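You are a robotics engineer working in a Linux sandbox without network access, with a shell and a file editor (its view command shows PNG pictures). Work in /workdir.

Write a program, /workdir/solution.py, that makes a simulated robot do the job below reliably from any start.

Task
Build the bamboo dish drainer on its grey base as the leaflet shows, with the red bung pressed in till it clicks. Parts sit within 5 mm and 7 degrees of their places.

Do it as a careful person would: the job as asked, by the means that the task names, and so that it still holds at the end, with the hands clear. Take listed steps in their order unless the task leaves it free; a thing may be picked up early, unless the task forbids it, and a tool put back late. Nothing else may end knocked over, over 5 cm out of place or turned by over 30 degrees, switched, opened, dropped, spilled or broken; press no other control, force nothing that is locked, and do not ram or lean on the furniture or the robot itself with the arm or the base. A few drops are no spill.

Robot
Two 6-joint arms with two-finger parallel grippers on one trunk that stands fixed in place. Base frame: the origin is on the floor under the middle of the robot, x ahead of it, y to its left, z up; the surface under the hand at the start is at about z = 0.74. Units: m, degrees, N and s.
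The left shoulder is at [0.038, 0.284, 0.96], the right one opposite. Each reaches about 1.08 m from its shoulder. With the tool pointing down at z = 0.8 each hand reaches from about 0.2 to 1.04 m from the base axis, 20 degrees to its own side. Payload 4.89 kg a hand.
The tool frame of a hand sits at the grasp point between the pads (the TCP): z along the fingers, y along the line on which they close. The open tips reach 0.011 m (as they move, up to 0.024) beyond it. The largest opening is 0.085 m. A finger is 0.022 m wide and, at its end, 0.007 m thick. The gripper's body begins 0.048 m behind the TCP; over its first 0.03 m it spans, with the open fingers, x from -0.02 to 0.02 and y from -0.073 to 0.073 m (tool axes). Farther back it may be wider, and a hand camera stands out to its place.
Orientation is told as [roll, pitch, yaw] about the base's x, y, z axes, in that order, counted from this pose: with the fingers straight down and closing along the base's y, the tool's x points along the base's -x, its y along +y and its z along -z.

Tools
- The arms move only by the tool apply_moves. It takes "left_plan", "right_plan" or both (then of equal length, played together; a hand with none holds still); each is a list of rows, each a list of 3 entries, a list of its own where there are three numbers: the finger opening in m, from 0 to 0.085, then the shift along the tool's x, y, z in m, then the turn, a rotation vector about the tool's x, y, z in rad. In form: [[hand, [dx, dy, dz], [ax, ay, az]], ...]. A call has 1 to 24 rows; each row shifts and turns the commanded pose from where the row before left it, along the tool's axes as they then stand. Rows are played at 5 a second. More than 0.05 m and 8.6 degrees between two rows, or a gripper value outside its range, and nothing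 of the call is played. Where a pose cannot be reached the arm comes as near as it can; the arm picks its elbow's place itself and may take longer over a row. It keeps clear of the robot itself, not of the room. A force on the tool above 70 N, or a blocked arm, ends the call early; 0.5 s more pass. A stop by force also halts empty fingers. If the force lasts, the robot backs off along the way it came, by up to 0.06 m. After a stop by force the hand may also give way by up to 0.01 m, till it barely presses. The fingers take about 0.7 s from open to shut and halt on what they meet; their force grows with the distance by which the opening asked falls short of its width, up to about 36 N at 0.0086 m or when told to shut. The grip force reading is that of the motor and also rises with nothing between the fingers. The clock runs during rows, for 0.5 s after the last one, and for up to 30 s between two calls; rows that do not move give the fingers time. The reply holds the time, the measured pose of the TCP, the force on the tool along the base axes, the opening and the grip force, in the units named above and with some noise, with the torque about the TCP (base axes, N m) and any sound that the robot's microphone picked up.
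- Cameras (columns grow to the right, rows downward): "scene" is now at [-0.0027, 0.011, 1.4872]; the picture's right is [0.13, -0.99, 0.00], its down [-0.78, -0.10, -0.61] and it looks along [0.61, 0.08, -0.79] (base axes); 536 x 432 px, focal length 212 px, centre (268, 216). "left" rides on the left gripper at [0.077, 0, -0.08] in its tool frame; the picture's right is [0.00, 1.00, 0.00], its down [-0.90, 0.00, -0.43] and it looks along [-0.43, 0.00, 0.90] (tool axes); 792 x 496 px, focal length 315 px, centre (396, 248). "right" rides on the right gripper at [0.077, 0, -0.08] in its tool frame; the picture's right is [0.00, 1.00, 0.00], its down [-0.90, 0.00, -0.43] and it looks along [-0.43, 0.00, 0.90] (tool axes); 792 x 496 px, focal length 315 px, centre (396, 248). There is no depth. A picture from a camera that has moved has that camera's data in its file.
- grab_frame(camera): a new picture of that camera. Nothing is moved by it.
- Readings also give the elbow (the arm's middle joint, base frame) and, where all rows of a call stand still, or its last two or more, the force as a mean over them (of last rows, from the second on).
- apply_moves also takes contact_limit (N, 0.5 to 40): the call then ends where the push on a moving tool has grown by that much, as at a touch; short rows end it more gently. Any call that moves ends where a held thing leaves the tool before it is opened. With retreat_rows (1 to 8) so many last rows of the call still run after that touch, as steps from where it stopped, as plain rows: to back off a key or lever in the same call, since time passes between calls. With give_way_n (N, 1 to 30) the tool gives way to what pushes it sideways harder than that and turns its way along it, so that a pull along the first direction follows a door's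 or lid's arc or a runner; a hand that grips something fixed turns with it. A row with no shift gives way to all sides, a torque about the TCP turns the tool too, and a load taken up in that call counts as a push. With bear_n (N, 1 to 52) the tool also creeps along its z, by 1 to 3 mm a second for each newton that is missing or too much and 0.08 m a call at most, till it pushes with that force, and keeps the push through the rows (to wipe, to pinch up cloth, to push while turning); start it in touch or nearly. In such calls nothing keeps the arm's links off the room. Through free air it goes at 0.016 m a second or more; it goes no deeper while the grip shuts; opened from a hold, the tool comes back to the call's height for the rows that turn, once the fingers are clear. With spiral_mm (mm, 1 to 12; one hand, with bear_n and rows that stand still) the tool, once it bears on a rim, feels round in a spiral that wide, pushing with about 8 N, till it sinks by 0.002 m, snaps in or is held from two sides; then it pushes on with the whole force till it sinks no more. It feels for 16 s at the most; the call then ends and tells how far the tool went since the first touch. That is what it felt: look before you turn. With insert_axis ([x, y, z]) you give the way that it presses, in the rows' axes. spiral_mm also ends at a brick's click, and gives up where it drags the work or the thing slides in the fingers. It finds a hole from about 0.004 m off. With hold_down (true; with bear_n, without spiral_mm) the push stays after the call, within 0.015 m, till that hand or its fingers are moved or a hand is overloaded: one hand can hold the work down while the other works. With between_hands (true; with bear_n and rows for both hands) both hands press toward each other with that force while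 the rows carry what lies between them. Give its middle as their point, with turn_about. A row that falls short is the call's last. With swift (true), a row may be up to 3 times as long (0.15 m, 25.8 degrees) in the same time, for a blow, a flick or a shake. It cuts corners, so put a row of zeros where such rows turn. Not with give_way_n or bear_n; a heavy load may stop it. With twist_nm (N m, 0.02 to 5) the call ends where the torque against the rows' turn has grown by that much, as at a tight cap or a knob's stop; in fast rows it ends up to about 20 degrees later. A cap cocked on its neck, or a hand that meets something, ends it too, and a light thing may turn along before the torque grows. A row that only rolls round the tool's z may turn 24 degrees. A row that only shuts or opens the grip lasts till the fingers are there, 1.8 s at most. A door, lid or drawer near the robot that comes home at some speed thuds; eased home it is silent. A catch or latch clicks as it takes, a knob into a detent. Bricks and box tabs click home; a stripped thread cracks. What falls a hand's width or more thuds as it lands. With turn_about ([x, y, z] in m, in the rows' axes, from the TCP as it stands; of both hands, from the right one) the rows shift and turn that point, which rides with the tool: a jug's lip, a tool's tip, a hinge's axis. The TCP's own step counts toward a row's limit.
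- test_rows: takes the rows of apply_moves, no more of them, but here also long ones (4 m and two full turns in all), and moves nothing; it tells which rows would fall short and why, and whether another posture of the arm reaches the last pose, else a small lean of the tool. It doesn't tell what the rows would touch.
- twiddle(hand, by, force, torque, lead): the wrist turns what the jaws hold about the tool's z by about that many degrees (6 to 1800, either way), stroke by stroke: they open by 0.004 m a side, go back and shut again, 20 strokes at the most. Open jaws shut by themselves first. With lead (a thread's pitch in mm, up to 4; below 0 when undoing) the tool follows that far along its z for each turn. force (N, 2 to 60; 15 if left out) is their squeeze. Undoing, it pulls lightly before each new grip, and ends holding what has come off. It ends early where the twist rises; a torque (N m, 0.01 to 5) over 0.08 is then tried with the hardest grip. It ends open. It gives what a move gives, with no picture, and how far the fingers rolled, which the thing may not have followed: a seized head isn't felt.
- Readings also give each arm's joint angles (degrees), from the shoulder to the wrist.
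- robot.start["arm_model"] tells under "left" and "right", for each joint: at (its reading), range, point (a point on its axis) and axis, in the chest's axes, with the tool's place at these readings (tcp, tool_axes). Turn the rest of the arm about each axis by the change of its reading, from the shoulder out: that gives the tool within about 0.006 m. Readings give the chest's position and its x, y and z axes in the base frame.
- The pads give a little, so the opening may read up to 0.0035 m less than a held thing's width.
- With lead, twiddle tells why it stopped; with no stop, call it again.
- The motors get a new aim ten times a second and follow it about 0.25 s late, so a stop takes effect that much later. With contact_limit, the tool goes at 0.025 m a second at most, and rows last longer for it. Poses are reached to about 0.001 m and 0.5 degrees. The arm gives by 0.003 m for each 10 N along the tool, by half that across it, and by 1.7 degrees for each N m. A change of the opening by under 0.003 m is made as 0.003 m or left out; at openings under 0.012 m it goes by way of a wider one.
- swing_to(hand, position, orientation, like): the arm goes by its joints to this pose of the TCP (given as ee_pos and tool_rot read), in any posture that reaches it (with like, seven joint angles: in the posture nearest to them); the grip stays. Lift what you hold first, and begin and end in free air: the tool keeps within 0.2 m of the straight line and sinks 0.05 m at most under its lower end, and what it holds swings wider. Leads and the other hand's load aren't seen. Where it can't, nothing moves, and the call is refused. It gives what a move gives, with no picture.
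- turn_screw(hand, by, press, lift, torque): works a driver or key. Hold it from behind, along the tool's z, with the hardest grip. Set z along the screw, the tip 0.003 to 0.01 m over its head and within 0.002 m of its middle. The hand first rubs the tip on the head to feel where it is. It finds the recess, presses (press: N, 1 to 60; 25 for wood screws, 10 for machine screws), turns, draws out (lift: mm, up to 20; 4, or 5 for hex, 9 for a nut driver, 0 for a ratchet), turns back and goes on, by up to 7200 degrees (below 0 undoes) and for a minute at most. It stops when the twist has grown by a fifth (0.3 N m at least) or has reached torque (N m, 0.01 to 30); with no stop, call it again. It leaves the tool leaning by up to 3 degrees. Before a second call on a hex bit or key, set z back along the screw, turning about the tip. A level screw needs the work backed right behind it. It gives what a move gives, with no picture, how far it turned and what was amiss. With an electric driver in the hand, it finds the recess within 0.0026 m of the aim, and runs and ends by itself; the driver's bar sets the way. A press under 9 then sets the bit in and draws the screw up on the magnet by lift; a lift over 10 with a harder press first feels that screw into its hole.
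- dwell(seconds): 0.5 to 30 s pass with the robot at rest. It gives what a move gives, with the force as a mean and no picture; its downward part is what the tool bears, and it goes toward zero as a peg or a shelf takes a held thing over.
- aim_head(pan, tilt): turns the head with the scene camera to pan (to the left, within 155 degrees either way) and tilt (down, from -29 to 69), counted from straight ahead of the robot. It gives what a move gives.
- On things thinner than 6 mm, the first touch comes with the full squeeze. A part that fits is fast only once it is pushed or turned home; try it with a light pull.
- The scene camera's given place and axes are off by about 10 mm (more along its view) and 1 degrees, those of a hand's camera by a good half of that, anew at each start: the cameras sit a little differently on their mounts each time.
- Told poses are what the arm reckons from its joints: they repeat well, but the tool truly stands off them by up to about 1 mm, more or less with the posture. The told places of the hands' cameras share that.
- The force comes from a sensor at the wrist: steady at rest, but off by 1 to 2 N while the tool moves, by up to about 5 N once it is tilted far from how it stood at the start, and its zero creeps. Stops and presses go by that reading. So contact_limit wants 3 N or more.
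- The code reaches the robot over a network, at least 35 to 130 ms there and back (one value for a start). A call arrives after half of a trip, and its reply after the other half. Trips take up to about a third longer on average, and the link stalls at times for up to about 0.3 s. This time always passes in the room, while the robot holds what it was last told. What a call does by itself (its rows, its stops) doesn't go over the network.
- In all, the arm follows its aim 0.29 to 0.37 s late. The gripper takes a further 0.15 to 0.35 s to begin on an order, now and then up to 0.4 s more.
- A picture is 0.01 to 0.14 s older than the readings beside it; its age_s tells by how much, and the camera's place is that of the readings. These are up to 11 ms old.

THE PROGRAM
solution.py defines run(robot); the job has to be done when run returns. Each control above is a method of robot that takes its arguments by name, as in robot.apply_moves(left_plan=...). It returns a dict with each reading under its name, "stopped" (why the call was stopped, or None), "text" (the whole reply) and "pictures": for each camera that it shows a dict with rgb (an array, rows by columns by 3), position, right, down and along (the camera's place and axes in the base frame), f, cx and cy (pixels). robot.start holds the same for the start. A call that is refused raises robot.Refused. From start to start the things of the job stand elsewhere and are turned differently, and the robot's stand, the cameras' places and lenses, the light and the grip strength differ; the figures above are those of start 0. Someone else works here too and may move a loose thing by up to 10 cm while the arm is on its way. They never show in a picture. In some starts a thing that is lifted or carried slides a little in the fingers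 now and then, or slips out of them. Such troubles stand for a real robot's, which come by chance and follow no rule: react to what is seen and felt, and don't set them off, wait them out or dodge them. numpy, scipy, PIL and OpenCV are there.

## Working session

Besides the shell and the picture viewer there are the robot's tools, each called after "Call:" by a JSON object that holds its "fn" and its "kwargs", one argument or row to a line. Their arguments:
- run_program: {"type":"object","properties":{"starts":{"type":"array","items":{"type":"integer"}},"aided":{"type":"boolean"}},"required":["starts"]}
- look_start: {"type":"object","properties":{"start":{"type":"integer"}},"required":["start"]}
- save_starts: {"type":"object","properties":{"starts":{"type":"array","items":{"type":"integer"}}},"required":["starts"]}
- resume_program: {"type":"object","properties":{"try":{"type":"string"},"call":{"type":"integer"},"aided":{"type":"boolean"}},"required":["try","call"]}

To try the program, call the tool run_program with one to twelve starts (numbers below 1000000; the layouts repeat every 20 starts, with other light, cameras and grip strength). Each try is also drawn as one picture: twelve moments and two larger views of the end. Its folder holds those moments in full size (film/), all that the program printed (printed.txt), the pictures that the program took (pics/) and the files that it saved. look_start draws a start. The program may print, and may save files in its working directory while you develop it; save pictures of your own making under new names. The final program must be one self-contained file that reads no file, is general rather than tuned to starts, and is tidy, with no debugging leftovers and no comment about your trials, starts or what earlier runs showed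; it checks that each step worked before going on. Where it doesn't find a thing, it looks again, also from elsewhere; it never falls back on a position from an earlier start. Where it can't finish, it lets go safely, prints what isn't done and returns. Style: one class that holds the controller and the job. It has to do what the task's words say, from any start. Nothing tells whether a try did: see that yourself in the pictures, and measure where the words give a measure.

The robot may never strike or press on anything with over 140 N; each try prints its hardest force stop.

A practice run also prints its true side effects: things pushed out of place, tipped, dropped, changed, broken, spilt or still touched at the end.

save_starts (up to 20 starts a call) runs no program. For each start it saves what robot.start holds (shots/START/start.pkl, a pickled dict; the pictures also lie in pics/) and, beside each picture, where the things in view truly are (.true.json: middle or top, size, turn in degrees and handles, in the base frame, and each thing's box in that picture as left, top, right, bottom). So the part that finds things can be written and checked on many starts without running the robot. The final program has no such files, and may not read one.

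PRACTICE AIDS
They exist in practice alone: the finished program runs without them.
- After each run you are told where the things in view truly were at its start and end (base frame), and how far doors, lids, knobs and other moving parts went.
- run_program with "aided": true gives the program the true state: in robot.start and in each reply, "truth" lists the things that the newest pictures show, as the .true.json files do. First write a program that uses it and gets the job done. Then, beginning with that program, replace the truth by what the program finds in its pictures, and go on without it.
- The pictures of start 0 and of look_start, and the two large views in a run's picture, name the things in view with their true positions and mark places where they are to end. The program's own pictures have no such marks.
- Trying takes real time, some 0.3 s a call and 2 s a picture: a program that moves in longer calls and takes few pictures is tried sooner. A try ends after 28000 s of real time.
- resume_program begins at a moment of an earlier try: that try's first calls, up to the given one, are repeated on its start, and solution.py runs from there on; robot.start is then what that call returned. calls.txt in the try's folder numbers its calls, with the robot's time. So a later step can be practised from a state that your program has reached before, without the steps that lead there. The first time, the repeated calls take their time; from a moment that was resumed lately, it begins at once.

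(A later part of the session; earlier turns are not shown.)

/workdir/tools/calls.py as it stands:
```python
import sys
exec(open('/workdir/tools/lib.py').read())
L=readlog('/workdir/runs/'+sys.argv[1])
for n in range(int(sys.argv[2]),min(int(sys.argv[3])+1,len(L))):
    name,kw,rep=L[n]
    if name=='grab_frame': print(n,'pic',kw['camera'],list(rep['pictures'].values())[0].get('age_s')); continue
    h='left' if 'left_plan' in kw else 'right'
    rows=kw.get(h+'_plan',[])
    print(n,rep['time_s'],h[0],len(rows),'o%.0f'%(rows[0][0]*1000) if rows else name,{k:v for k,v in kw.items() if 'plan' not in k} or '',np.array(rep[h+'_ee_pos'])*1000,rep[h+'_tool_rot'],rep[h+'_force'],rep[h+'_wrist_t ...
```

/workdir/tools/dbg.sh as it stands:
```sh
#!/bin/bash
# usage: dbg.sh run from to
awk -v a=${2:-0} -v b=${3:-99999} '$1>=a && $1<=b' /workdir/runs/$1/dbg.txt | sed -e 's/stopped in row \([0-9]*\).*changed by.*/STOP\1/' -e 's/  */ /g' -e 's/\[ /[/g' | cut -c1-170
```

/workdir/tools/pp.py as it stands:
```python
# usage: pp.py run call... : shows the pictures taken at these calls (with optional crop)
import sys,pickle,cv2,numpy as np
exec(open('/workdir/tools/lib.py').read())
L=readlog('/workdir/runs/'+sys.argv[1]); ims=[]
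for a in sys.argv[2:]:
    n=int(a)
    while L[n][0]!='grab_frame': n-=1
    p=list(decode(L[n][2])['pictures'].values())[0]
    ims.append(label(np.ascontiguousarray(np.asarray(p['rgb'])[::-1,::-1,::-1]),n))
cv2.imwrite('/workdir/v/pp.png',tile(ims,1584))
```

Call:
{"fn": "run_program", "kwargs": {
  "starts": [3,8,10,11,13,15,16,18]
}}

```text
start 3: the program ran to its end; ended at 544 s after 247 calls; force stops 0; side effects: none; picture: runs/012_start3/film.png
truly, at the start (base frame, m): notched drainer foot middle [0.589, 0.507, 0.76], turned -89.0 degrees; drilled drainer rail middle [0.6, 0.471, 0.761], turned 0.0 degrees; notched drainer foot middle [0.58, 0.315, 0.76], turned -90.0 degrees; drilled drainer rail middle [0.6, 0.419, 0.761], turned 0.0 degrees; plate peg middle [0.677, -0.224, 0.799], turned -90.0 degrees; plate peg middle [0.677, -0.274, 0.799], turned -90.0 degrees; plate peg middle [0.629, -0.174, 0.799], turned -90.0 degrees; plate peg middle [0.629, -0.224, 0.799], turned -90.0 degrees; plate peg middle [0.629, -0.274, 0.799], turned -90.0 degrees; tall glass post middle [0.677, -0.174, 0.823], turned -90.0 degrees; plate peg middle [0.629, -0.324, 0.799], turned -90.0 degrees; plate peg middle [0.581, -0.174, 0.799], turned -90.0 degrees; plate peg middle [0.581, -0.224, 0.799], turned -90.0 degrees; plate peg middle [0.581, -0.274, 0.799], turned -90.0 degrees; plate peg middle [0.581, -0.324, 0.799], turned -90.0 degrees; tall glass post middle [0.677, -0.324, 0.823], turned -90.0 degrees
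truly, at the end (base frame, m): notched drainer foot middle [0.63, -0.011, 0.758], turned -90.0 degrees; drilled drainer rail middle [0.589, 0.094, 0.763], turned -90.0 degrees; notched drainer foot middle [0.631, 0.199, 0.758], turned -90.0 degrees; drilled drainer rail middle [0.673, 0.094, 0.763], turned -90.0 degrees; plate peg middle [0.589, 0.046, 0.81], turned -84.0 degrees; plate peg middle [0.589, 0.078, 0.81], turned -82.0 degrees; plate peg middle [0.589, 0.11, 0.81], turned -47.0 degrees; plate peg middle [0.589, 0.143, 0.81], turned -38.0 degrees; plate peg middle [0.672, 0.046, 0.81], turned -35.0 degrees; tall glass post middle [0.589, 0.014, 0.834], turned -74.0 degrees; plate peg middle [0.59, 0.174, 0.81], turned -35.0 degrees; plate peg middle [0.673, 0.078, 0.81], turned -55.0 degrees; plate peg middle [0.673, 0.142, 0.81], turned -34.0 degrees; plate peg middle [0.673, 0.174, 0.81], turned -55.0 degrees; plate peg middle [0.673, 0.11, 0.81], turned -22.0 degrees; tall glass post middle [0.672, 0.014, 0.834], turned -61.0 degrees
The drainer is built.
calls 247 t 543.7

start 8: the program ran to its end; ended at 496 s after 231 calls; force stops 0; side effects: none; picture: runs/012_start8/film.png
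truly, at the start (base frame, m): notched drainer foot middle [0.481, 0.486, 0.752], turned 100.0 degrees; drilled drainer rail middle [0.5, 0.421, 0.761], turned 0.0 degrees; notched drainer foot middle [0.471, 0.274, 0.76], turned -124.0 degrees; drilled drainer rail middle [0.5, 0.369, 0.761], turned 0.0 degrees; plate peg middle [0.595, -0.281, 0.799], turned -83.0 degrees; plate peg middle [0.601, -0.33, 0.799], turned -83.0 degrees; plate peg middle [0.542, -0.236, 0.799], turned -83.0 degrees; plate peg middle [0.548, -0.286, 0.799], turned -83.0 degrees; plate peg middle [0.553, -0.336, 0.799], turned -83.0 degrees; tall glass post middle [0.59, -0.231, 0.823], turned -83.0 degrees; plate peg middle [0.559, -0.385, 0.799], turned -83.0 degrees; plate peg middle [0.494, -0.242, 0.799], turned -83.0 degrees; plate peg middle [0.5, -0.292, 0.799], turned -83.0 degrees; plate peg middle [0.506, -0.341, 0.799], turned -83.0 degrees; plate peg middle [0.511, -0.391, 0.799], turned -83.0 degrees; tall glass post middle [0.607, -0.38, 0.823], turned -83.0 degrees
truly, at the end (base frame, m): notched drainer foot middle [0.53, -0.062, 0.758], turned 90.0 degrees; drilled drainer rail middle [0.429, 0.205, 0.756], turned -146.0 degrees; notched drainer foot middle [0.531, 0.148, 0.758], turned -90.0 degrees; drilled drainer rail middle [0.573, 0.043, 0.763], turned -90.0 degrees; plate peg middle [0.595, -0.281, 0.799], turned -83.0 degrees; plate peg middle [0.601, -0.33, 0.799], turned -83.0 degrees; plate peg middle [0.573, -0.005, 0.81], turned -29.0 degrees; plate peg middle [0.376, 0.075, 0.746], turned -113.0 degrees; plate peg middle [0.553, -0.336, 0.799], turned -83.0 degrees; tall glass post middle [0.59, -0.231, 0.823], turned -83.0 degrees; plate peg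 middle [0.559, -0.385, 0.799], turned -83.0 degrees; plate peg middle [0.573, 0.123, 0.81], turned -57.0 degrees; plate peg middle [0.573, 0.092, 0.81], turned -30.0 degrees; plate peg middle [0.573, 0.059, 0.81], turned -15.0 degrees; plate peg middle [0.573, 0.027, 0.81], turned -12.0 degrees; tall glass post middle [0.607, -0.38, 0.823], turned -83.0 degrees
Trouble: the rail is no longer where it was
Trouble: things have moved around the place of the near peg 1
Trouble: the arm has fallen short of its aim
Trouble: there is nowhere to put the peg
Trouble: the arm has fallen short of its aim
Trouble: there is nowhere to put the peg
Trouble: the arm has fallen short of its aim
Trouble: there is nowhere to put the peg
Trouble: the arm has fallen short of its aim
Trouble: there is nowhere to put the peg
Trouble: the arm has fallen short of its aim
Trouble: there is nowhere to put the peg
Trouble: the arm has fallen short of its aim
Trouble: there is nowhere to put the peg
Trouble: the arm has fallen short of its aim
Trouble: there is nowhere to put the peg
Trouble: the arm has fallen short of its aim
Trouble: there is nowhere to put the peg
Trouble: there is nowhere to put the peg
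Not in place: near rail, near peg 1, near peg 2, near peg 3, near peg 4, near peg 5, far post, near post, cup.
calls 231 t 495.9

start 10: the program ran to its end; ended at 754 s after 369 calls; force stops 0; side effects: none; picture: runs/012_start10/film.png
truly, at the start (base frame, m): notched drainer foot middle [0.53, 0.367, 0.76], turned -90.0 degrees; drilled drainer rail middle [0.55, 0.471, 0.761], turned 0.0 degrees; notched drainer foot middle [0.518, 0.3, 0.76], turned -80.0 degrees; drilled drainer rail middle [0.55, 0.419, 0.761], turned 0.0 degrees; plate peg middle [0.62, -0.243, 0.799], turned -88.0 degrees; plate peg middle [0.622, -0.293, 0.799], turned -88.0 degrees; plate peg middle [0.57, -0.195, 0.799], turned -88.0 degrees; plate peg middle [0.572, -0.245, 0.799], turned -88.0 degrees; plate peg middle [0.574, -0.295, 0.799], turned -88.0 degrees; tall glass post middle [0.618, -0.193, 0.823], turned -88.0 degrees; plate peg middle [0.575, -0.345, 0.799], turned -88.0 degrees; plate peg middle [0.522, -0.197, 0.799], turned -88.0 degrees; plate peg middle [0.524, -0.247, 0.799], turned -88.0 degrees; plate peg middle [0.526, -0.297, 0.799], turned -88.0 degrees; plate peg middle [0.527, -0.347, 0.799], turned -88.0 degrees; tall glass post middle [0.623, -0.343, 0.823], turned -88.0 degrees
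truly, at the end (base frame, m): notched drainer foot middle [0.58, -0.011, 0.758], turned -90.0 degrees; drilled drainer rail middle [0.622, 0.094, 0.763], turned -90.0 degrees; notched drainer foot middle [0.58, 0.199, 0.758], turned -90.0 degrees; drilled drainer rail middle [0.538, 0.094, 0.763], turned 90.0 degrees; plate peg middle [0.538, 0.078, 0.81], turned -82.0 degrees; plate peg middle [0.538, 0.046, 0.81], turned -3.0 degrees; plate peg middle [0.622, 0.046, 0.81], turned -55.0 degrees; plate peg middle [0.538, 0.174, 0.81], turned -44.0 degrees; plate peg middle [0.538, 0.142, 0.81], turned -25.0 degrees; tall glass post middle [0.622, 0.014, 0.834], turned -74.0 degrees; plate peg middle [0.538, 0.11, 0.81], turned -26.0 degrees; plate peg middle [0.622, 0.174, 0.81], turned -66.0 degrees; plate peg middle [0.622, 0.142, 0.81], turned -47.0 degrees; plate peg middle [0.622, 0.11, 0.81], turned -69.0 degrees; plate peg middle [0.622, 0.078, 0.81], turned -33.0 degrees; tall glass post middle [0.538, 0.014, 0.834], turned -52.0 degrees
Trouble: the near rail doesn't go in
Trouble: the near rail doesn't go in
Trouble: the near rail doesn't go in
The drainer is built.
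calls 369 t 753.7

start 11: the program ran to its end; ended at 518 s after 240 calls; force stops 0; side effects: none; picture: runs/012_start11/film.png
truly, at the start (base frame, m): notched drainer foot middle [0.628, 0.34, 0.76], turned -94.0 degrees; drilled drainer rail middle [0.655, 0.442, 0.761], turned -4.0 degrees; notched drainer foot middle [0.624, 0.288, 0.76], turned -94.0 degrees; drilled drainer rail middle [0.651, 0.391, 0.761], turned -4.0 degrees; plate peg middle [0.748, -0.285, 0.799], turned -86.0 degrees; plate peg middle [0.751, -0.335, 0.799], turned -86.0 degrees; plate peg middle [0.697, -0.238, 0.799], turned -86.0 degrees; plate peg middle [0.7, -0.288, 0.799], turned -86.0 degrees; plate peg middle [0.704, -0.338, 0.799], turned -86.0 degrees; tall glass post middle [0.745, -0.235, 0.823], turned -86.0 degrees; plate peg middle [0.707, -0.388, 0.799], turned -86.0 degrees; plate peg middle [0.649, -0.242, 0.799], turned -86.0 degrees; plate peg middle [0.652, -0.292, 0.799], turned -86.0 degrees; plate peg middle [0.656, -0.341, 0.799], turned -86.0 degrees; plate peg middle [0.659, -0.391, 0.799], turned -86.0 degrees; tall glass post middle [0.755, -0.385, 0.823], turned -86.0 degrees
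truly, at the end (base frame, m): notched drainer foot middle [0.679, -0.061, 0.758], turned -90.0 degrees; drilled drainer rail middle [0.638, 0.044, 0.763], turned -90.0 degrees; notched drainer foot middle [0.68, 0.149, 0.758], turned -90.0 degrees; drilled drainer rail middle [0.722, 0.044, 0.763], turned -90.0 degrees; plate peg middle [0.638, 0.028, 0.81], turned 11.0 degrees; plate peg middle [0.637, -0.005, 0.81], turned 13.0 degrees; plate peg middle [0.721, -0.004, 0.81], turned -34.0 degrees; plate peg middle [0.639, 0.123, 0.81], turned -61.0 degrees; plate peg middle [0.638, 0.092, 0.81], turned -15.0 degrees; tall glass post middle [0.721, -0.036, 0.834], turned -80.0 degrees; plate peg middle [0.638, 0.059, 0.81], turned -23.0 degrees; plate peg middle [0.722, 0.124, 0.81], turned -52.0 degrees; plate peg middle [0.722, 0.092, 0.81], turned -21.0 degrees; plate peg middle [0.721, 0.06, 0.81], turned -26.0 degrees; plate peg middle [0.722, 0.028, 0.81], turned -11.0 degrees; tall glass post middle [0.638, -0.037, 0.834], turned -49.0 degrees
The drainer is built.
calls 240 t 517.8

start 13: the program ran to its end; ended at 949 s after 417 calls; force stops 0; side effects: none; picture: runs/012_start13/film.png
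truly, at the start (base frame, m): notched drainer foot middle [0.63, 0.417, 0.76], turned -90.0 degrees; drilled drainer rail middle [0.65, 0.521, 0.761], turned 0.0 degrees; notched drainer foot middle [0.63, 0.365, 0.76], turned -90.0 degrees; drilled drainer rail middle [0.65, 0.469, 0.761], turned 0.0 degrees; plate peg middle [0.747, -0.193, 0.799], turned -87.0 degrees; plate peg middle [0.75, -0.243, 0.799], turned -87.0 degrees; plate peg middle [0.697, -0.145, 0.799], turned -87.0 degrees; plate peg middle [0.699, -0.195, 0.799], turned -87.0 degrees; plate peg middle [0.702, -0.245, 0.799], turned -87.0 degrees; tall glass post middle [0.745, -0.143, 0.823], turned -87.0 degrees; plate peg middle [0.704, -0.295, 0.799], turned -87.0 degrees; plate peg middle [0.649, -0.147, 0.799], turned -87.0 degrees; plate peg middle [0.651, -0.197, 0.799], turned -87.0 degrees; plate peg middle [0.654, -0.247, 0.799], turned -87.0 degrees; plate peg middle [0.656, -0.297, 0.799], turned -87.0 degrees; tall glass post middle [0.752, -0.293, 0.823], turned -87.0 degrees
truly, at the end (base frame, m): notched drainer foot middle [0.681, 0.249, 0.758], turned -90.0 degrees; drilled drainer rail middle [0.723, 0.144, 0.763], turned -90.0 degrees; notched drainer foot middle [0.68, 0.039, 0.758], turned -90.0 degrees; drilled drainer rail middle [0.638, 0.144, 0.763], turned -90.0 degrees; plate peg middle [0.638, 0.16, 0.81], turned -92.0 degrees; plate peg middle [0.638, 0.128, 0.81], turned -72.0 degrees; plate peg middle [0.723, 0.095, 0.81], turned -39.0 degrees; plate peg middle [0.602, 0.415, 0.754], turned 45.0 degrees; plate peg middle [0.639, 0.224, 0.81], turned -45.0 degrees; tall glass post middle [0.745, -0.143, 0.823], turned -87.0 degrees; plate peg middle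 [0.638, 0.192, 0.81], turned -29.0 degrees; plate peg middle [0.723, 0.224, 0.81], turned -49.0 degrees; plate peg middle [0.723, 0.192, 0.81], turned -34.0 degrees; plate peg middle [0.723, 0.16, 0.81], turned -27.0 degrees; plate peg middle [0.723, 0.128, 0.81], turned -22.0 degrees; tall glass post middle [0.752, -0.293, 0.823], turned -87.0 degrees
Trouble: the near peg 1 doesn't go in
Trouble: the near peg 1 doesn't go in
Trouble: the near peg 1 doesn't sit in its place
Not in place: near peg 5, far post, near post, cup.
calls 417 t 949.4

start 15: the program ran to its end; ended at 528 s after 238 calls; force stops 0; side effects: none; picture: runs/012_start15/film.png
truly, at the start (base frame, m): notched drainer foot middle [0.53, 0.367, 0.76], turned -90.0 degrees; drilled drainer rail middle [0.55, 0.471, 0.761], turned 0.0 degrees; notched drainer foot middle [0.523, 0.292, 0.76], turned 81.0 degrees; drilled drainer rail middle [0.55, 0.419, 0.761], turned 0.0 degrees; plate peg middle [0.634, -0.239, 0.799], turned -87.0 degrees; plate peg middle [0.637, -0.289, 0.799], turned -87.0 degrees; plate peg middle [0.583, -0.192, 0.799], turned -87.0 degrees; plate peg middle [0.586, -0.242, 0.799], turned -87.0 degrees; plate peg middle [0.589, -0.292, 0.799], turned -87.0 degrees; tall glass post middle [0.631, -0.189, 0.823], turned -87.0 degrees; plate peg middle [0.592, -0.342, 0.799], turned -87.0 degrees; plate peg middle [0.535, -0.195, 0.799], turned -87.0 degrees; plate peg middle [0.538, -0.245, 0.799], turned -87.0 degrees; plate peg middle [0.541, -0.295, 0.799], turned -87.0 degrees; plate peg middle [0.544, -0.345, 0.799], turned -87.0 degrees; tall glass post middle [0.64, -0.339, 0.823], turned -87.0 degrees
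truly, at the end (base frame, m): notched drainer foot middle [0.581, -0.011, 0.758], turned -90.0 degrees; drilled drainer rail middle [0.539, 0.094, 0.763], turned -90.0 degrees; notched drainer foot middle [0.581, 0.199, 0.758], turned 90.0 degrees; drilled drainer rail middle [0.623, 0.094, 0.763], turned -90.0 degrees; plate peg middle [0.539, 0.078, 0.81], turned 9.0 degrees; plate peg middle [0.539, 0.046, 0.81], turned -3.0 degrees; plate peg middle [0.623, 0.046, 0.81], turned -43.0 degrees; plate peg middle [0.539, 0.175, 0.81], turned -53.0 degrees; plate peg middle [0.539, 0.142, 0.81], turned -25.0 degrees; tall glass post middle [0.623, 0.014, 0.834], turned -67.0 degrees; plate peg middle [0.539, 0.11, 0.81], turned -19.0 degrees; plate peg middle [0.623, 0.174, 0.81], turned -60.0 degrees; plate peg middle [0.623, 0.142, 0.81], turned -27.0 degrees; plate peg middle [0.623, 0.11, 0.81], turned -32.0 degrees; plate peg middle [0.623, 0.078, 0.81], turned -25.0 degrees; tall glass post middle [0.539, 0.014, 0.834], turned -50.0 degrees
The drainer is built.
calls 238 t 528.3

start 16: the program ran to its end; ended at 555 s after 254 calls; force stops 0; side effects: none; picture: runs/012_start16/film.png
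truly, at the start (base frame, m): notched drainer foot middle [0.526, 0.416, 0.76], turned -95.0 degrees; drilled drainer rail middle [0.555, 0.518, 0.761], turned -5.0 degrees; notched drainer foot middle [0.521, 0.364, 0.76], turned -95.0 degrees; drilled drainer rail middle [0.55, 0.466, 0.761], turned -5.0 degrees; plate peg middle [0.64, -0.2, 0.799], turned -81.0 degrees; plate peg middle [0.647, -0.249, 0.799], turned -81.0 degrees; plate peg middle [0.584, -0.158, 0.799], turned -81.0 degrees; plate peg middle [0.592, -0.207, 0.799], turned -81.0 degrees; plate peg middle [0.6, -0.257, 0.799], turned -81.0 degrees; tall glass post middle [0.632, -0.15, 0.823], turned -81.0 degrees; plate peg middle [0.608, -0.306, 0.799], turned -81.0 degrees; plate peg middle [0.537, -0.166, 0.799], turned -81.0 degrees; plate peg middle [0.545, -0.215, 0.799], turned -81.0 degrees; plate peg middle [0.553, -0.264, 0.799], turned -81.0 degrees; plate peg middle [0.561, -0.314, 0.799], turned -81.0 degrees; tall glass post middle [0.655, -0.299, 0.823], turned -81.0 degrees
truly, at the end (base frame, m): notched drainer foot middle [0.581, 0.039, 0.758], turned -90.0 degrees; drilled drainer rail middle [0.539, 0.144, 0.763], turned -90.0 degrees; notched drainer foot middle [0.581, 0.249, 0.758], turned -90.0 degrees; drilled drainer rail middle [0.623, 0.144, 0.763], turned -90.0 degrees; plate peg middle [0.54, 0.128, 0.81], turned -73.0 degrees; plate peg middle [0.54, 0.096, 0.81], turned -9.0 degrees; plate peg middle [0.624, 0.096, 0.81], turned -54.0 degrees; plate peg middle [0.539, 0.224, 0.81], turned -41.0 degrees; plate peg middle [0.54, 0.192, 0.81], turned -19.0 degrees; tall glass post middle [0.624, 0.064, 0.834], turned -68.0 degrees; plate peg middle [0.539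, 0.16, 0.81], turned -32.0 degrees; plate peg middle [0.624, 0.224, 0.81], turned -83.0 degrees; plate peg middle [0.624, 0.192, 0.81], turned -26.0 degrees; plate peg middle [0.624, 0.16, 0.81], turned -20.0 degrees; plate peg middle [0.624, 0.128, 0.81], turned -46.0 degrees; tall glass post middle [0.54, 0.064, 0.834], turned -44.0 degrees
Trouble: the foot is no longer where it was
The drainer is built.
calls 254 t 554.7

start 18: the program ran to its end; ended at 477 s after 219 calls; force stops 0; side effects: none; picture: runs/012_start18/film.png
truly, at the start (base frame, m): notched drainer foot middle [0.63, 0.255, 0.76], turned 87.0 degrees; drilled drainer rail middle [0.7, 0.371, 0.761], turned 0.0 degrees; notched drainer foot middle [0.68, 0.215, 0.76], turned -90.0 degrees; drilled drainer rail middle [0.7, 0.319, 0.761], turned 0.0 degrees; plate peg middle [0.806, -0.35, 0.799], turned -95.0 degrees; plate peg middle [0.801, -0.4, 0.799], turned -95.0 degrees; plate peg middle [0.762, -0.296, 0.799], turned -95.0 degrees; plate peg middle [0.758, -0.346, 0.799], turned -95.0 degrees; plate peg middle [0.754, -0.396, 0.799], turned -95.0 degrees; tall glass post middle [0.81, -0.301, 0.823], turned -95.0 degrees; plate peg middle [0.749, -0.446, 0.799], turned -95.0 degrees; plate peg middle [0.715, -0.292, 0.799], turned -95.0 degrees; plate peg middle [0.71, -0.342, 0.799], turned -95.0 degrees; plate peg middle [0.706, -0.392, 0.799], turned -95.0 degrees; plate peg middle [0.701, -0.442, 0.799], turned -95.0 degrees; tall glass post middle [0.797, -0.45, 0.823], turned -95.0 degrees
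truly, at the end (base frame, m): notched drainer foot middle [0.73, 0.099, 0.758], turned 90.0 degrees; drilled drainer rail middle [0.687, -0.007, 0.763], turned -90.0 degrees; notched drainer foot middle [0.73, -0.111, 0.758], turned -90.0 degrees; drilled drainer rail middle [0.771, -0.006, 0.763], turned -90.0 degrees; plate peg middle [0.806, -0.35, 0.799], turned -95.0 degrees; plate peg middle [0.801, -0.4, 0.799], turned -95.0 degrees; plate peg middle [0.762, -0.296, 0.799], turned -95.0 degrees; plate peg middle [0.687, 0.009, 0.81], turned 11.0 degrees; plate peg middle [0.687, 0.074, 0.81], turned -57.0 degrees; tall glass post middle [0.81, -0.301, 0.823], turned -95.0 degrees; plate peg middle [0.771, -0.054, 0.81], turned -38.0 degrees; plate peg middle [0.771, -0.022, 0.81], turned -52.0 degrees; plate peg middle [0.771, 0.01, 0.81], turned -55.0 degrees; plate peg middle [0.771, 0.042, 0.81], turned -23.0 degrees; plate peg middle [0.771, 0.074, 0.81], turned -58.0 degrees; tall glass post middle [0.797, -0.45, 0.823], turned -95.0 degrees
Trouble: the near peg 2 doesn't go in
Trouble: there is nowhere to put the peg
Trouble: there is nowhere to put the peg
Trouble: there is nowhere to put the peg
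Trouble: there is nowhere to put the peg
Trouble: there is nowhere to put the peg
Trouble: there is nowhere to put the peg
Trouble: there is nowhere to put the peg
Trouble: there is nowhere to put the peg
Trouble: there is nowhere to put the peg
Trouble: there is nowhere to put the peg
Not in place: foot 2, near peg 2, near peg 3, near peg 4, near peg 5, far post, near post, cup.
calls 219 t 477.3
```

```bash
cd /workdir; grep -n "TROUBLE" runs/012_start8/dbg.txt | head -4; n=$(grep "things have moved" runs/012_start8/dbg.txt | head -1 | awk '{print $1}'); tools/dbg.sh 012_start8 $((n-75)) $((n+32)) | grep -v "aim \[0. 0"
```

```text
55:  78  193.5 TROUBLE the rail is no longer where it was
116: 163  367.4 TROUBLE things have moved around the place of the near peg 1
129: 172  388.4 TROUBLE the arm has fallen short of its aim
132: 174  389.3 TROUBLE there is nowhere to put the peg
 92 223.6 grip rail 0.91 0.46 284 [-0.22 0.06 0.69 0.03 -0.16 -0.01]
 92 223.6 review base 0.69 0.42 407 [0.38 0.7 0. 0. -0. 0.12]
 93 228.1 press 7 [0.6 -0.71 2.05 0.54 0.1 0.28] [-0.1, -0.4, 1.0] STOP15
 96 231.1 review rail 0.84 0.34 389 [0.56 0.06 2.12 3.81 -0.12 0.16]
 96 231.1 plan far peg 1 right c1.0 w12 open [26, 26] at [493.94 -243.27 798.09] | lean 0 roll -2 | lean 0 roll -7
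 99 238.7 review peg 0.94 0.79 97 [-0.54 0.72 0.08 -0.12 0.17 0. ]
 104 247.8 grip peg 0.86 0.73 79 [-0.07 -0.1 -0.81 0.18 0.19 -0. ]
 104 247.8 review base 0.86 0.62 601 [-0.47 -0.92 0. -0. -0. -0.01]
 104 247.8 review rail 1.00 1.00 434 [-0.22 0.06 -0.18 -0.11 0.05 -0.07]
 105 252.5 press 7 [-0.57 0.38 0.43 0.1 -0.26 -0.15] [0.1, 0.0, 1.1] STOP15
 108 255.7 review peg 0.80 0.73 95 [-0.36 0.32 0.36 0.01 -0.41 0. ]
 108 255.7 plan far peg 2 right c0.0 w12 open [26, 26] at [499.14 -293.02 798.09] | lean 0 roll 7 | lean 0 roll 26
 110 260.2 review peg 0.96 0.87 97 [-0.25 0.99 0.1 -0.11 0.25 -0. ]
 115 269.1 grip peg 0.90 0.80 80 [-0.15 0.09 -0.65 0.02 -0.28 0. ]
 115 269.1 review base 0.81 0.69 519 [0.19 -0.15 -0. -0. -0. -0.04]
 115 269.1 review rail 1.00 1.00 254 [0. 0.14 -0.15 0.04 -0.04 0.02]
 116 273.8 press 7 [0.3 0.46 0.31 0.07 0.22 -0.14] [0.4, -0.2, 1.0] STOP15
 119 277.1 review peg 0.81 0.58 95 [-0.3 0.05 0.26 -0.1 -0.23 -0. ]
 119 277.1 plan far peg 3 right c0.0 w12 open [26, 26] at [504.54 -342.51 798.09] | lean 0 roll -1 | lean 0 roll 28
 121 281.5 review peg 0.97 0.85 97 [0.31 0.88 0.09 -0.04 0.19 -0. ]
 126 291.9 grip peg 0.88 0.77 80 [0.1 0.09 -0.64 0.01 0. -0. ]
 126 291.9 review base 0.83 0.71 559 [0.06 0.17 -0. -0. -0. 0.03]
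 126 291.9 review rail 1.00 0.95 219 [-0.07 0.02 0.16 -0.02 0. -0.02]
 127 296.6 press 7 [0.03 -0.11 0.53 -0.1 0.1 -0.01] [0.4, -0.4, 0.8] STOP15
 130 299.8 review peg 0.92 0.83 95 [-0.28 -0.13 0.26 0.24 -0.39 0. ]
 130 299.8 plan far peg 4 right c0.0 w12 open [26, 26] at [510.05 -392. 798.09] | lean 0 roll 2 | lean 0 roll 30
 132 304.5 review peg 0.95 0.85 97 [0.57 0.79 0.11 -0.05 0.42 0. ]
 137 314.7 grip peg 0.81 0.69 80 [-0.2 -0.06 -0.76 0.14 -0.35 0. ]
 137 314.7 review base 0.80 0.73 607 [0.13 0.03 0. 0. -0. 0.01]
 137 314.7 review rail 0.99 0.85 181 [-0.1 -0.14 0.09 -0. -0.04 0. ]
 138 319.5 press 7 [0.46 0.03 0.3 -0.08 -0.18 -0.12] [0.1, -0.7, 1.5] STOP15
 141 322.7 review peg 0.93 0.83 95 [0.51 -0.32 0.2 0.07 -0.31 0. ]
 141 322.7 plan far peg 5 right c0.0 w12 open [26, 26] at [541.73 -237.76 798.09] | lean 0 roll -0 | lean 0 roll 32
 143 326.6 review peg 0.96 0.89 96 [-0.67 0.76 0.08 -0.12 0.01 0. ]
 148 336.1 grip peg 0.83 0.75 80 [-0.18 -0.11 -0.93 0.14 0.05 -0. ]
 148 336.1 review base 0.86 0.76 646 [0.17 0.09 -0. -0. -0. -0.01]
 148 336.1 review rail 0.99 0.76 126 [0.19 -0.16 0.09 0.09 0.02 0.09]
 149 340.8 press 7 [0.01 0.11 0.58 0.02 -0. -0.05] [0.3, -0.3, 1.2] STOP15
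 152 344.0 review peg 0.97 0.89 95 [-0.01 -0.02 0.15 0.13 -0.27 0. ]
 152 344.0 plan near peg 1 right c0.0 w12 open [26, 26] at [546.9 -287.63 798.09] | lean 0 roll -7 | lean 0 roll 4
 154 348.3 review peg 0.95 0.85 97 [-0.18 0.9 0.12 -0.12 0.19 -0. ]
 159 358.3 grip peg 0.85 0.77 77 [-0.5 0.01 -0.77 0.01 -0.5 0. ]
 159 358.3 review base 0.97 0.92 331 [-0.49 -0.85 0. -0. -0. 0.03]
 159 358.3 review rail 0.87 0.43 398 [0.4 1.51 0.03 0.01 -0. -0.08]
 160 362.2 press 7 [-0.31 0.28 9.83 0.11 -0.14 -0.03] [0.1, -0.2, 1.0] STOP13
 161 364.5 press 10 [-0.21 0.38 9.73 0.11 -0.14 -0.03] [0.0, 0.0, 1.9] STOP8
 163 367.4 grip peg 0.77 0.55 77 [0.23 0. -0.3 0.01 -0.07 0. ]
 163 367.4 review base 0.90 0.87 401 [0.05 0.01 0. -0. -0. -0.04]
 163 367.4 review rail 0.13 0.05 414 [-0.19 -0.81 -0.02 -0.01 -0.01 -0.09]
 163 367.4 TROUBLE things have moved around the place of the near peg 1
 165 369.8 grip peg 0.78 0.54 77 [0.2 0.01 -0.28 -0.01 -0.09 -0. ]
 171 380.3 review base 0.82 0.74 2398 [0.02 0.06 0. -0. 0. -0. ]
 171 380.3 review bung 0.71 0.55 291 [-0.55 0.26 0.06 -0.47 -0.12 0. ]
 171 380.3 review foot 0.87 0.86 449 [-0.19 0.25 -0.07 0.02 -0.1 -0.03]
 171 380.3 review foot 0.90 0.82 496 [-0.89 0.56 0.55 0.04 -0.1 -0.03]
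 171 380.3 review rail 0.85 0.61 454 [-0.06 0.39 -0.33 0.02 -0.03 0.2 ]
 171 380.3 review peg 0.96 0.90 168 [0.22 0.08 -0. -0.15 0.35 -0. ]
 171 380.3 review peg 0.86 0.64 170 [0.64 0.17 0.02 -0.17 0.05 -0. ]
 171 380.3 review peg 0.72 0.48 208 [0.25 0.01 0.07 -0.61 0.5 -0. ]
 171 380.3 review peg 0.53 0.15 244 [0.25 0.38 -0.03 -0.21 0.4 -0. ]
 171 380.3 review peg 0.69 0.30 196 [0.01 0.15 -0.09 -0.18 0.32 -0. ]
 172 388.4 err [45.34 -72.48 -9.44 0.13 6.1 15.99]
 172 388.4 TROUBLE the arm has fallen short of its aim
 173 389.3 err [-1. 1.98 -49.86 0.13 -0.04 0.03]
 174 389.3 grip peg 0.75 0.34 77 [0.45 0.03 -0.08 0.01 0.27 0. ]
 174 389.3 TROUBLE there is nowhere to put the peg
 175 391.9 err [-1.14 1.85 -49.95 0. 0. 0. ]
 176 391.9 grip peg 0.75 0.34 77 [0.33 0.02 -0.13 -0.02 0.24 -0. ]
 177 396.1 err [-2.8 8.92 38.56 -6.79 -3.52 1.15]
 177 396.1 TROUBLE the arm has fallen short of its aim
 179 398.2 grip peg 0.72 0.41 77 [-0.02 0.03 -0.05 -0. 0. 0. ]
 179 398.2 TROUBLE there is nowhere to put the peg
 181 401.7 grip peg 0.73 0.47 77 [0.06 0.02 -0.05 -0.01 -0.01 0. ]
 182 404.0 err [57.72 -52.86 35.26 1.51 0.44 -7.34]
 182 404.0 TROUBLE the arm has fallen short of its aim
 183 404.9 err [0.22 0.4 -48.89 -0.19 -0.11 -0.01]
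 184 404.9 grip peg 0.78 0.31 69 [-2.34 -0.17 -7.54 -0.01 1. 0. ]
 184 404.9 TROUBLE there is nowhere to put the peg
 185 407.1 err [0.27 0.43 -49.89 0. 0. 0. ]
 186 407.1 grip peg 0.80 0.42 70 [0.03 -0.02 0.15 -0.03 0.01 0. ]
 187 409.4 err [-0.53 1.91 8.76 -2.79 -1.14 0.41]
 187 409.4 TROUBLE the arm has fallen short of its aim
 189 411.5 grip peg 0.75 0.24 69 [-0.02 -0.01 -0.09 0.02 0.24 -0. ]
 189 411.5 TROUBLE there is nowhere to put the peg
 191 415.0 grip peg 0.89 0.77 75 [0.86 0.04 6.62 0.08 -4.1 0. ]
 192 417.2 err [28.86 -24.76 17.36 3.35 1.49 -2.77]
 192 417.2 TROUBLE the arm has fallen short of its aim
 193 418.1 err [0.73 0.68 -48.99 -0.21 0.08 -0.11]
 194 418.1 grip peg 0.90 0.80 75 [-0.08 -0.01 -0.03 0.04 -0.16 0. ]
 194 418.1 TROUBLE there is nowhere to put the peg
 195 420.3 err [0.7 0.76 -49.99 0. 0. 0. ]
```

```bash
cd /workdir; tools/dbg.sh 012_start8 56 92 | cut -c1-140; python3 tools/calls.py 012_start8 159 175 | cut -c1-200; python3 tools/pp.py 012_start8 92 96 159 163 167 169
```

```text
 56 145.7 review foot 0.95 0.92 277 [0.59 0.97 -0.37 0.1 -0.05 -0.11]
 61 156.1 grip foot 0.88 0.68 227 [0.4 0.03 -0.11 0.06 0.03 0.27]
 61 156.1 review base 0.84 0.82 716 [0.9 0.45 0. 0. -0. -0.1 ]
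 61 156.1 aim [0. 0. 0.]
 62 160.6 press 7 [0.22 -0.14 -0.86 0.06 -0.1 -0.01] [0.2, -0.3, 1.1] STOP15
 65 163.6 review foot 0.93 0.84 256 [0.68 -0.2 -0.56 0.1 0.01 -0.07]
 65 163.6 plan far rail left c0.1 w20 open [34, 34] at [500.29 367.42 760.79] | lean 0 roll -11 | lean 0 roll -66
 67 171.4 review rail 1.00 1.00 380 [0.08 0.97 -0.09 -0.01 0.22 -0.03]
 72 181.0 grip rail 1.00 1.00 258 [-0.08 0.06 0.38 0.02 -0.14 -0.04]
 72 181.0 review base 0.72 0.26 409 [-0.83 -0.05 0. 0. 0. -0.07]
 72 181.0 review foot 0.85 0.81 40 [0.23 -0.05 0.19 0.06 -0.17 0.2 ]
 72 181.0 aim [0. 0. 0.]
 73 185.6 press 7 [-0.08 -0. -0.21 -0.04 -0.11 -0.17] [-0.3, -0.1, 1.1] STOP15
 76 188.6 review rail 1.00 1.00 384 [0.02 0.42 0.14 0.02 -0.13 -0.24]
 76 188.6 plan near rail left c0.1 w20 open [34, 34] at [500.54 419.64 760.79] | lean 0 roll -18 | lean 0 roll -63
 78 193.5 review rail 0.12 0.07 381 [0.33 -0.28 0.07 0. -0.04 -0.08]
 78 193.5 TROUBLE the rail is no longer where it was
 85 204.7 review mat 0.80 0.70 732 [0.53 0.6 -0. 0. 0. 0.19]
 85 204.7 rail 0.75 1316 [509.32 326.73 760.55][0. -0. 1.] left
 85 204.7 plan near rail left c1.4 w20 open [34, 34] at [509.32 326.73 760.79] | lean 0 roll -3 | lean 0 roll -63
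 87 213.9 review rail 0.82 0.31 380 [0.06 0.69 -0.03 -0.01 0.19 0.01]
 92 223.6 grip rail 0.91 0.46 284 [-0.22 0.06 0.69 0.03 -0.16 -0.01]
 92 223.6 review base 0.69 0.42 407 [0.38 0.7 0. 0. -0. 0.12]
 92 223.6 aim [0. 0. 0.]
159 pic right 0.025
160 362.2 r 15 o0 {'contact_limit': 7} [489.4 123.2 869.7] [0.0, 0.5, 44.7] [0.1, -0.2, 1.0] [0.15, 0.07, 0.02] g11.5 40.4 stopped in row 13  
161 364.5 r 12 o0 {'contact_limit': 10} [489.5 123.3 869.6] [0.0, 0.5, 44.7] [0.0, 0.0, 1.9] [0.13, 0.05, 0.03] g11.5 40.8 stopped in row 8 ( 
162 367.4 r 11 o0  [489.3 122.8 920.5] [-0.1, 0.5, 44.7] [0.3, -0.2, -0.9] [0.08, 0.04, 0.01] g11.5 41.3  
163 pic right 0.026
164 369.8 r 7 o0  [489.4 122.8 970.5] [-0.1, 0.5, 44.7] [0.5, -0.5, -0.9] [0.12, 0.07, 0.01] g11.5 41.2  
165 pic right 0.047
166 373.5 r 14 o0  [ 454.1   62.6 1010.7] [-0.1, -6.1, -34.8] [0.3, -0.1, -0.8] [0.05, 0.04, 0.01] g11.5 41.2  
167 pic right 0.02
168 376.9 r 13 o0  [ 458.6   17.1 1010.6] [-0.1, -5.5, 34.9] [0.6, 0.4, -0.8] [-0.01, 0.09, 0.03] g11.5 41.0  
169 pic right 0.026
170 380.3 r 13 o0  [ 504.2    5.  1010.8] [0.2, -5.9, 104.8] [0.2, -0.4, -1.2] [0.07, 0.06, 0.02] g11.5 40.7  
171 pic right 0.033
172 388.4 r 18 o0  [ 354.1  266.9 1039.8] [2.5, -20.2, 28.5] [20.3, -32.3, -8.0] [3.97, 2.53, -0.37] g11.5 40.4  
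173 389.3 r 7 o0  [ 354.1  267.1 1039.9] [2.6, -20.3, 28.5] [20.0, -32.9, -7.8] [4.04, 2.51, -0.33] g11.5 40.8  
174 pic right 0.027
175 391.9 r 7 o0  [ 354.   267.1 1039.9] [2.6, -20.3, 28.5] [19.8, -33.0, -7.9] [4.07, 2.51, -0.33] g11.5 40.9  
```

View /workdir/v/pp.png

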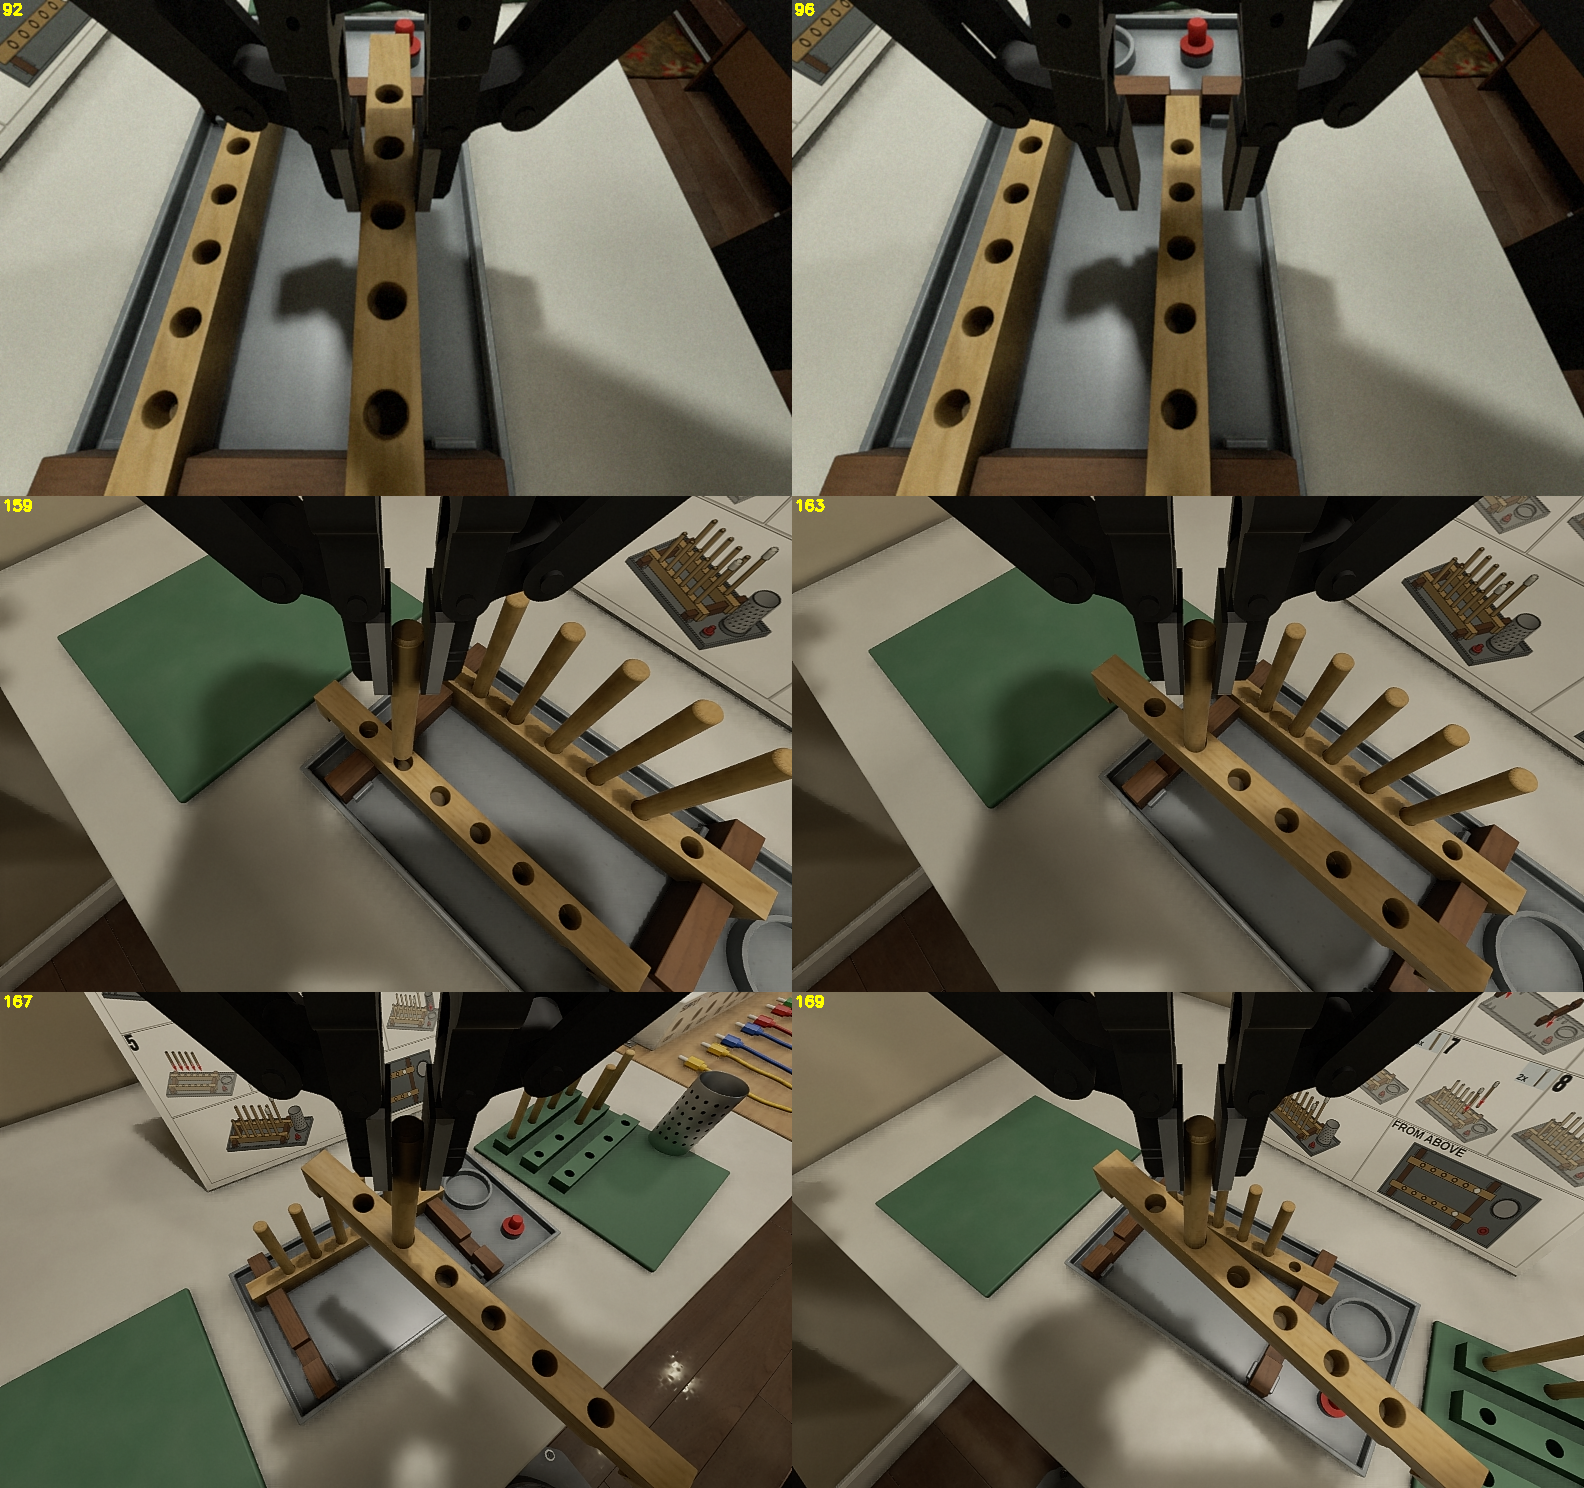

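```bash
cd /workdir; n=$(grep "plan near peg 2" runs/012_start18/dbg.txt | head -1 | awk '{print $1}'); tools/dbg.sh 012_start18 $((n-8)) $((n+42)) | cut -c1-130
```

```text
 151 333.7 grip peg 0.80 0.61 79 [0.03 0.09 -0.59 -0.1 -0.19 -0. ]
 151 333.7 review base 0.96 0.91 455 [-0.7 0.21 0. -0. 0. -0.01]
 151 333.7 review rail 1.00 0.96 432 [0.72 0.88 0.33 -0.02 0.07 0.04]
 151 333.7 aim [0. 0. 0.]
 152 338.2 press 7 [0.12 0.01 -0.37 0.13 0.02 0.07] [-1.0, -1.5, 6.1] None
 156 342.3 review peg 0.72 0.59 95 [0.3 0.69 -0.28 -0.02 -0.14 0. ]
 156 342.3 plan near peg 2 right c0.0 w12 open [26, 26] at [758.77 -346.28 798.57] | lean 0 roll -2 | lean 0 roll 19
 158 346.8 review peg 0.93 0.81 97 [-0.36 -0.8 0.09 0.15 0.13 -0. ]
 163 357.0 grip peg 0.88 0.76 77 [-1.97 0.17 1.7 -0. 1.53 0. ]
 163 357.0 review base 0.94 0.90 454 [0.33 -0.35 0. -0. 0. -0.06]
 163 357.0 review rail 0.99 0.91 354 [-0.43 0.16 -0.01 -0.08 -0.04 0.02]
 165 358.6 grip peg 0.85 0.76 77 [-0.03 0.05 0.1 -0.02 0.03 0. ]
 165 358.6 review base 0.94 0.89 442 [0.04 0.12 0. -0. 0. 0.04]
 165 358.6 review rail 1.00 0.98 351 [0.05 0.11 0.13 0.08 0.01 -0. ]
 165 358.6 aim [0. 0. 0.]
 166 363.0 press 7 [0.2 -0.02 -2.42 -0.08 -0.01 -0.08] [0.1, -1.2, 4.6] None
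 168 366.3 grip peg 0.89 0.69 77 [-0.11 -0.02 0. -0.03 -0.26 0. ]
 168 366.3 review base 0.93 0.89 547 [0.37 0.09 0. -0. 0. -0. ]
 168 366.3 review rail 1.00 1.00 374 [-0.38 -0.5 -0.11 -0.07 -0.01 0.08]
 168 366.3 aim [-0.5 0. 0. ]
 169 371.9 press 7 [0.21 0.17 -2.43 0.12 -0.17 -0.06] [0.8, -1.2, 0.8] STOP15
 171 374.2 grip peg 0.84 0.77 78 [-0.02 -0. 0.06 0.03 0.03 -0. ]
 171 374.2 review base 0.94 0.89 415 [-0.19 -0.03 0. -0. 0. -0. ]
 171 374.2 review rail 0.99 0.96 352 [-0.04 0.23 -0.02 0.05 0.02 0.09]
 171 374.2 aim [-0.75 -0.25 0. ]
 172 378.6 press 7 [-0.67 -0.27 -2.6 0.01 -0.24 -0.05] [0.6, -1.5, 2.3] STOP15
 174 381.5 grip peg 0.78 0.53 77 [0.61 -0.02 0.16 -0. 0.74 0. ]
 174 381.5 review base 0.94 0.87 489 [-0.31 0.22 0. -0. 0. 0.01]
 174 381.5 review rail 0.99 0.93 358 [0.14 0.02 -0.08 -0.03 -0.01 -0.03]
 174 381.5 aim [-0.25 1. 0. ]
 175 385.6 press 7 [-0.13 0.64 12.87 -0.02 -0.21 -0.04] [0.6, -0.9, 1.3] STOP12
 176 387.7 press 10 [0.07 0.74 12.87 -0.02 -0.21 -0.04] [0.5, -1.1, 1.9] STOP7
 178 389.8 grip peg 0.82 0.54 77 [-0.26 0.07 -0.01 -0.06 -0.31 0. ]
 178 389.8 review base 0.93 0.86 442 [0.33 -0.11 0. -0. 0. 0. ]
 178 389.8 review rail 0.99 0.96 352 [-0.01 0.19 0.13 0.07 0. -0.02]
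 178 389.8 aim [0.25 -1. 0. ]
 179 394.3 press 7 [0.71 -0.74 -2.73 -0.25 0.25 -0.02] [0.1, -0.5, 3.3] None
 181 397.6 grip peg 0.87 0.44 76 [-0.62 0. -0.05 -0.03 -0.8 0. ]
 181 397.6 review base 0.94 0.90 552 [0.02 -0.2 0. -0. 0. -0.03]
 181 397.6 review rail 1.00 1.00 375 [0.2 -0.26 0.05 -0.1 -0.01 -0.04]
 181 397.6 aim [-1. 0.5 0. ]
 182 402.9 press 7 [-0.47 0.58 -2.82 -0.15 -0.22 -0.03] [-0.1, -1.2, 3.2] None
 184 405.2 grip peg 0.84 0.77 77 [-0.12 -0.06 0.03 0.04 -0.17 -0. ]
 184 405.2 review base 0.94 0.89 423 [0.1 0.03 0. -0. 0. 0. ]
 184 405.2 review rail 0.99 0.96 354 [-0.39 0.07 -0.01 0.1 0. 0.17]
 184 405.2 aim [-0.25 -1.25 0. ]
 185 409.4 press 7 [0.16 -0.46 -2.55 0.01 0.12 -0.01] [-0.8, -1.7, 3.9] None
 186 412.3 TROUBLE the near peg 2 doesn't go in
 188 414.4 grip peg 0.94 0.69 78 [-0.51 0.05 0.02 -0.09 -0.78 0. ]
 194 425.6 review base 0.76 0.74 2070 [-0.52 0.42 -0. 0. 0. -0.2 ]
 194 425.6 review mat 0.74 0.58 597 [1.58 -0.31 -0. -0. -0. -0.01]
 194 425.6 review foot 0.82 0.44 260 [-0.29 0.97 -1.04 0.01 -0.2 0.2 ]
 194 425.6 review foot 0.95 0.58 248 [1.05 -0.6 -4.13 -0.11 -1.16 0.48]
 194 425.6 review rail 0.97 0.87 515 [0.08 -0.35 -1.22 0.32 -0.07 0.41]
 194 425.6 review rail 0.96 0.80 1138 [0.12 -0.66 -1.93 0.23 -0.07 0.16]
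 194 425.6 review peg 0.89 0.78 191 [-0.32 1.27 -0.47 0.13 -0.73 -0. ]
 194 425.6 review peg 0.90 0.73 229 [0.16 0.71 -0.55 0.28 -0.4 -0. ]
 194 425.6 review peg 0.88 0.63 214 [0.74 0.04 -0.37 0.55 -0.56 0. ]
 194 425.6 review peg 0.92 0.71 191 [0.5 -0.33 -0.33 0.3 -0.62 0. ]
 194 425.6 review peg 0.89 0.67 191 [0.94 -0.62 -0.37 -0.02 -0.44 0. ]
 194 425.6 review peg 0.91 0.80 202 [-1.08 -0.42 -0.26 0.17 -0.35 0. ]
 194 425.6 TROUBLE there is nowhere to put the peg
 196 429.5 grip peg 0.90 0.78 77 [0.09 -0. -0.02 0.06 0.06 -0. ]
 196 429.5 TROUBLE there is nowhere to put the peg
 198 432.9 grip peg 0.92 0.55 77 [-0.02 -0. -0.02 -0.02 -0.24 0. ]
 198 432.9 TROUBLE there is nowhere to put the peg
```

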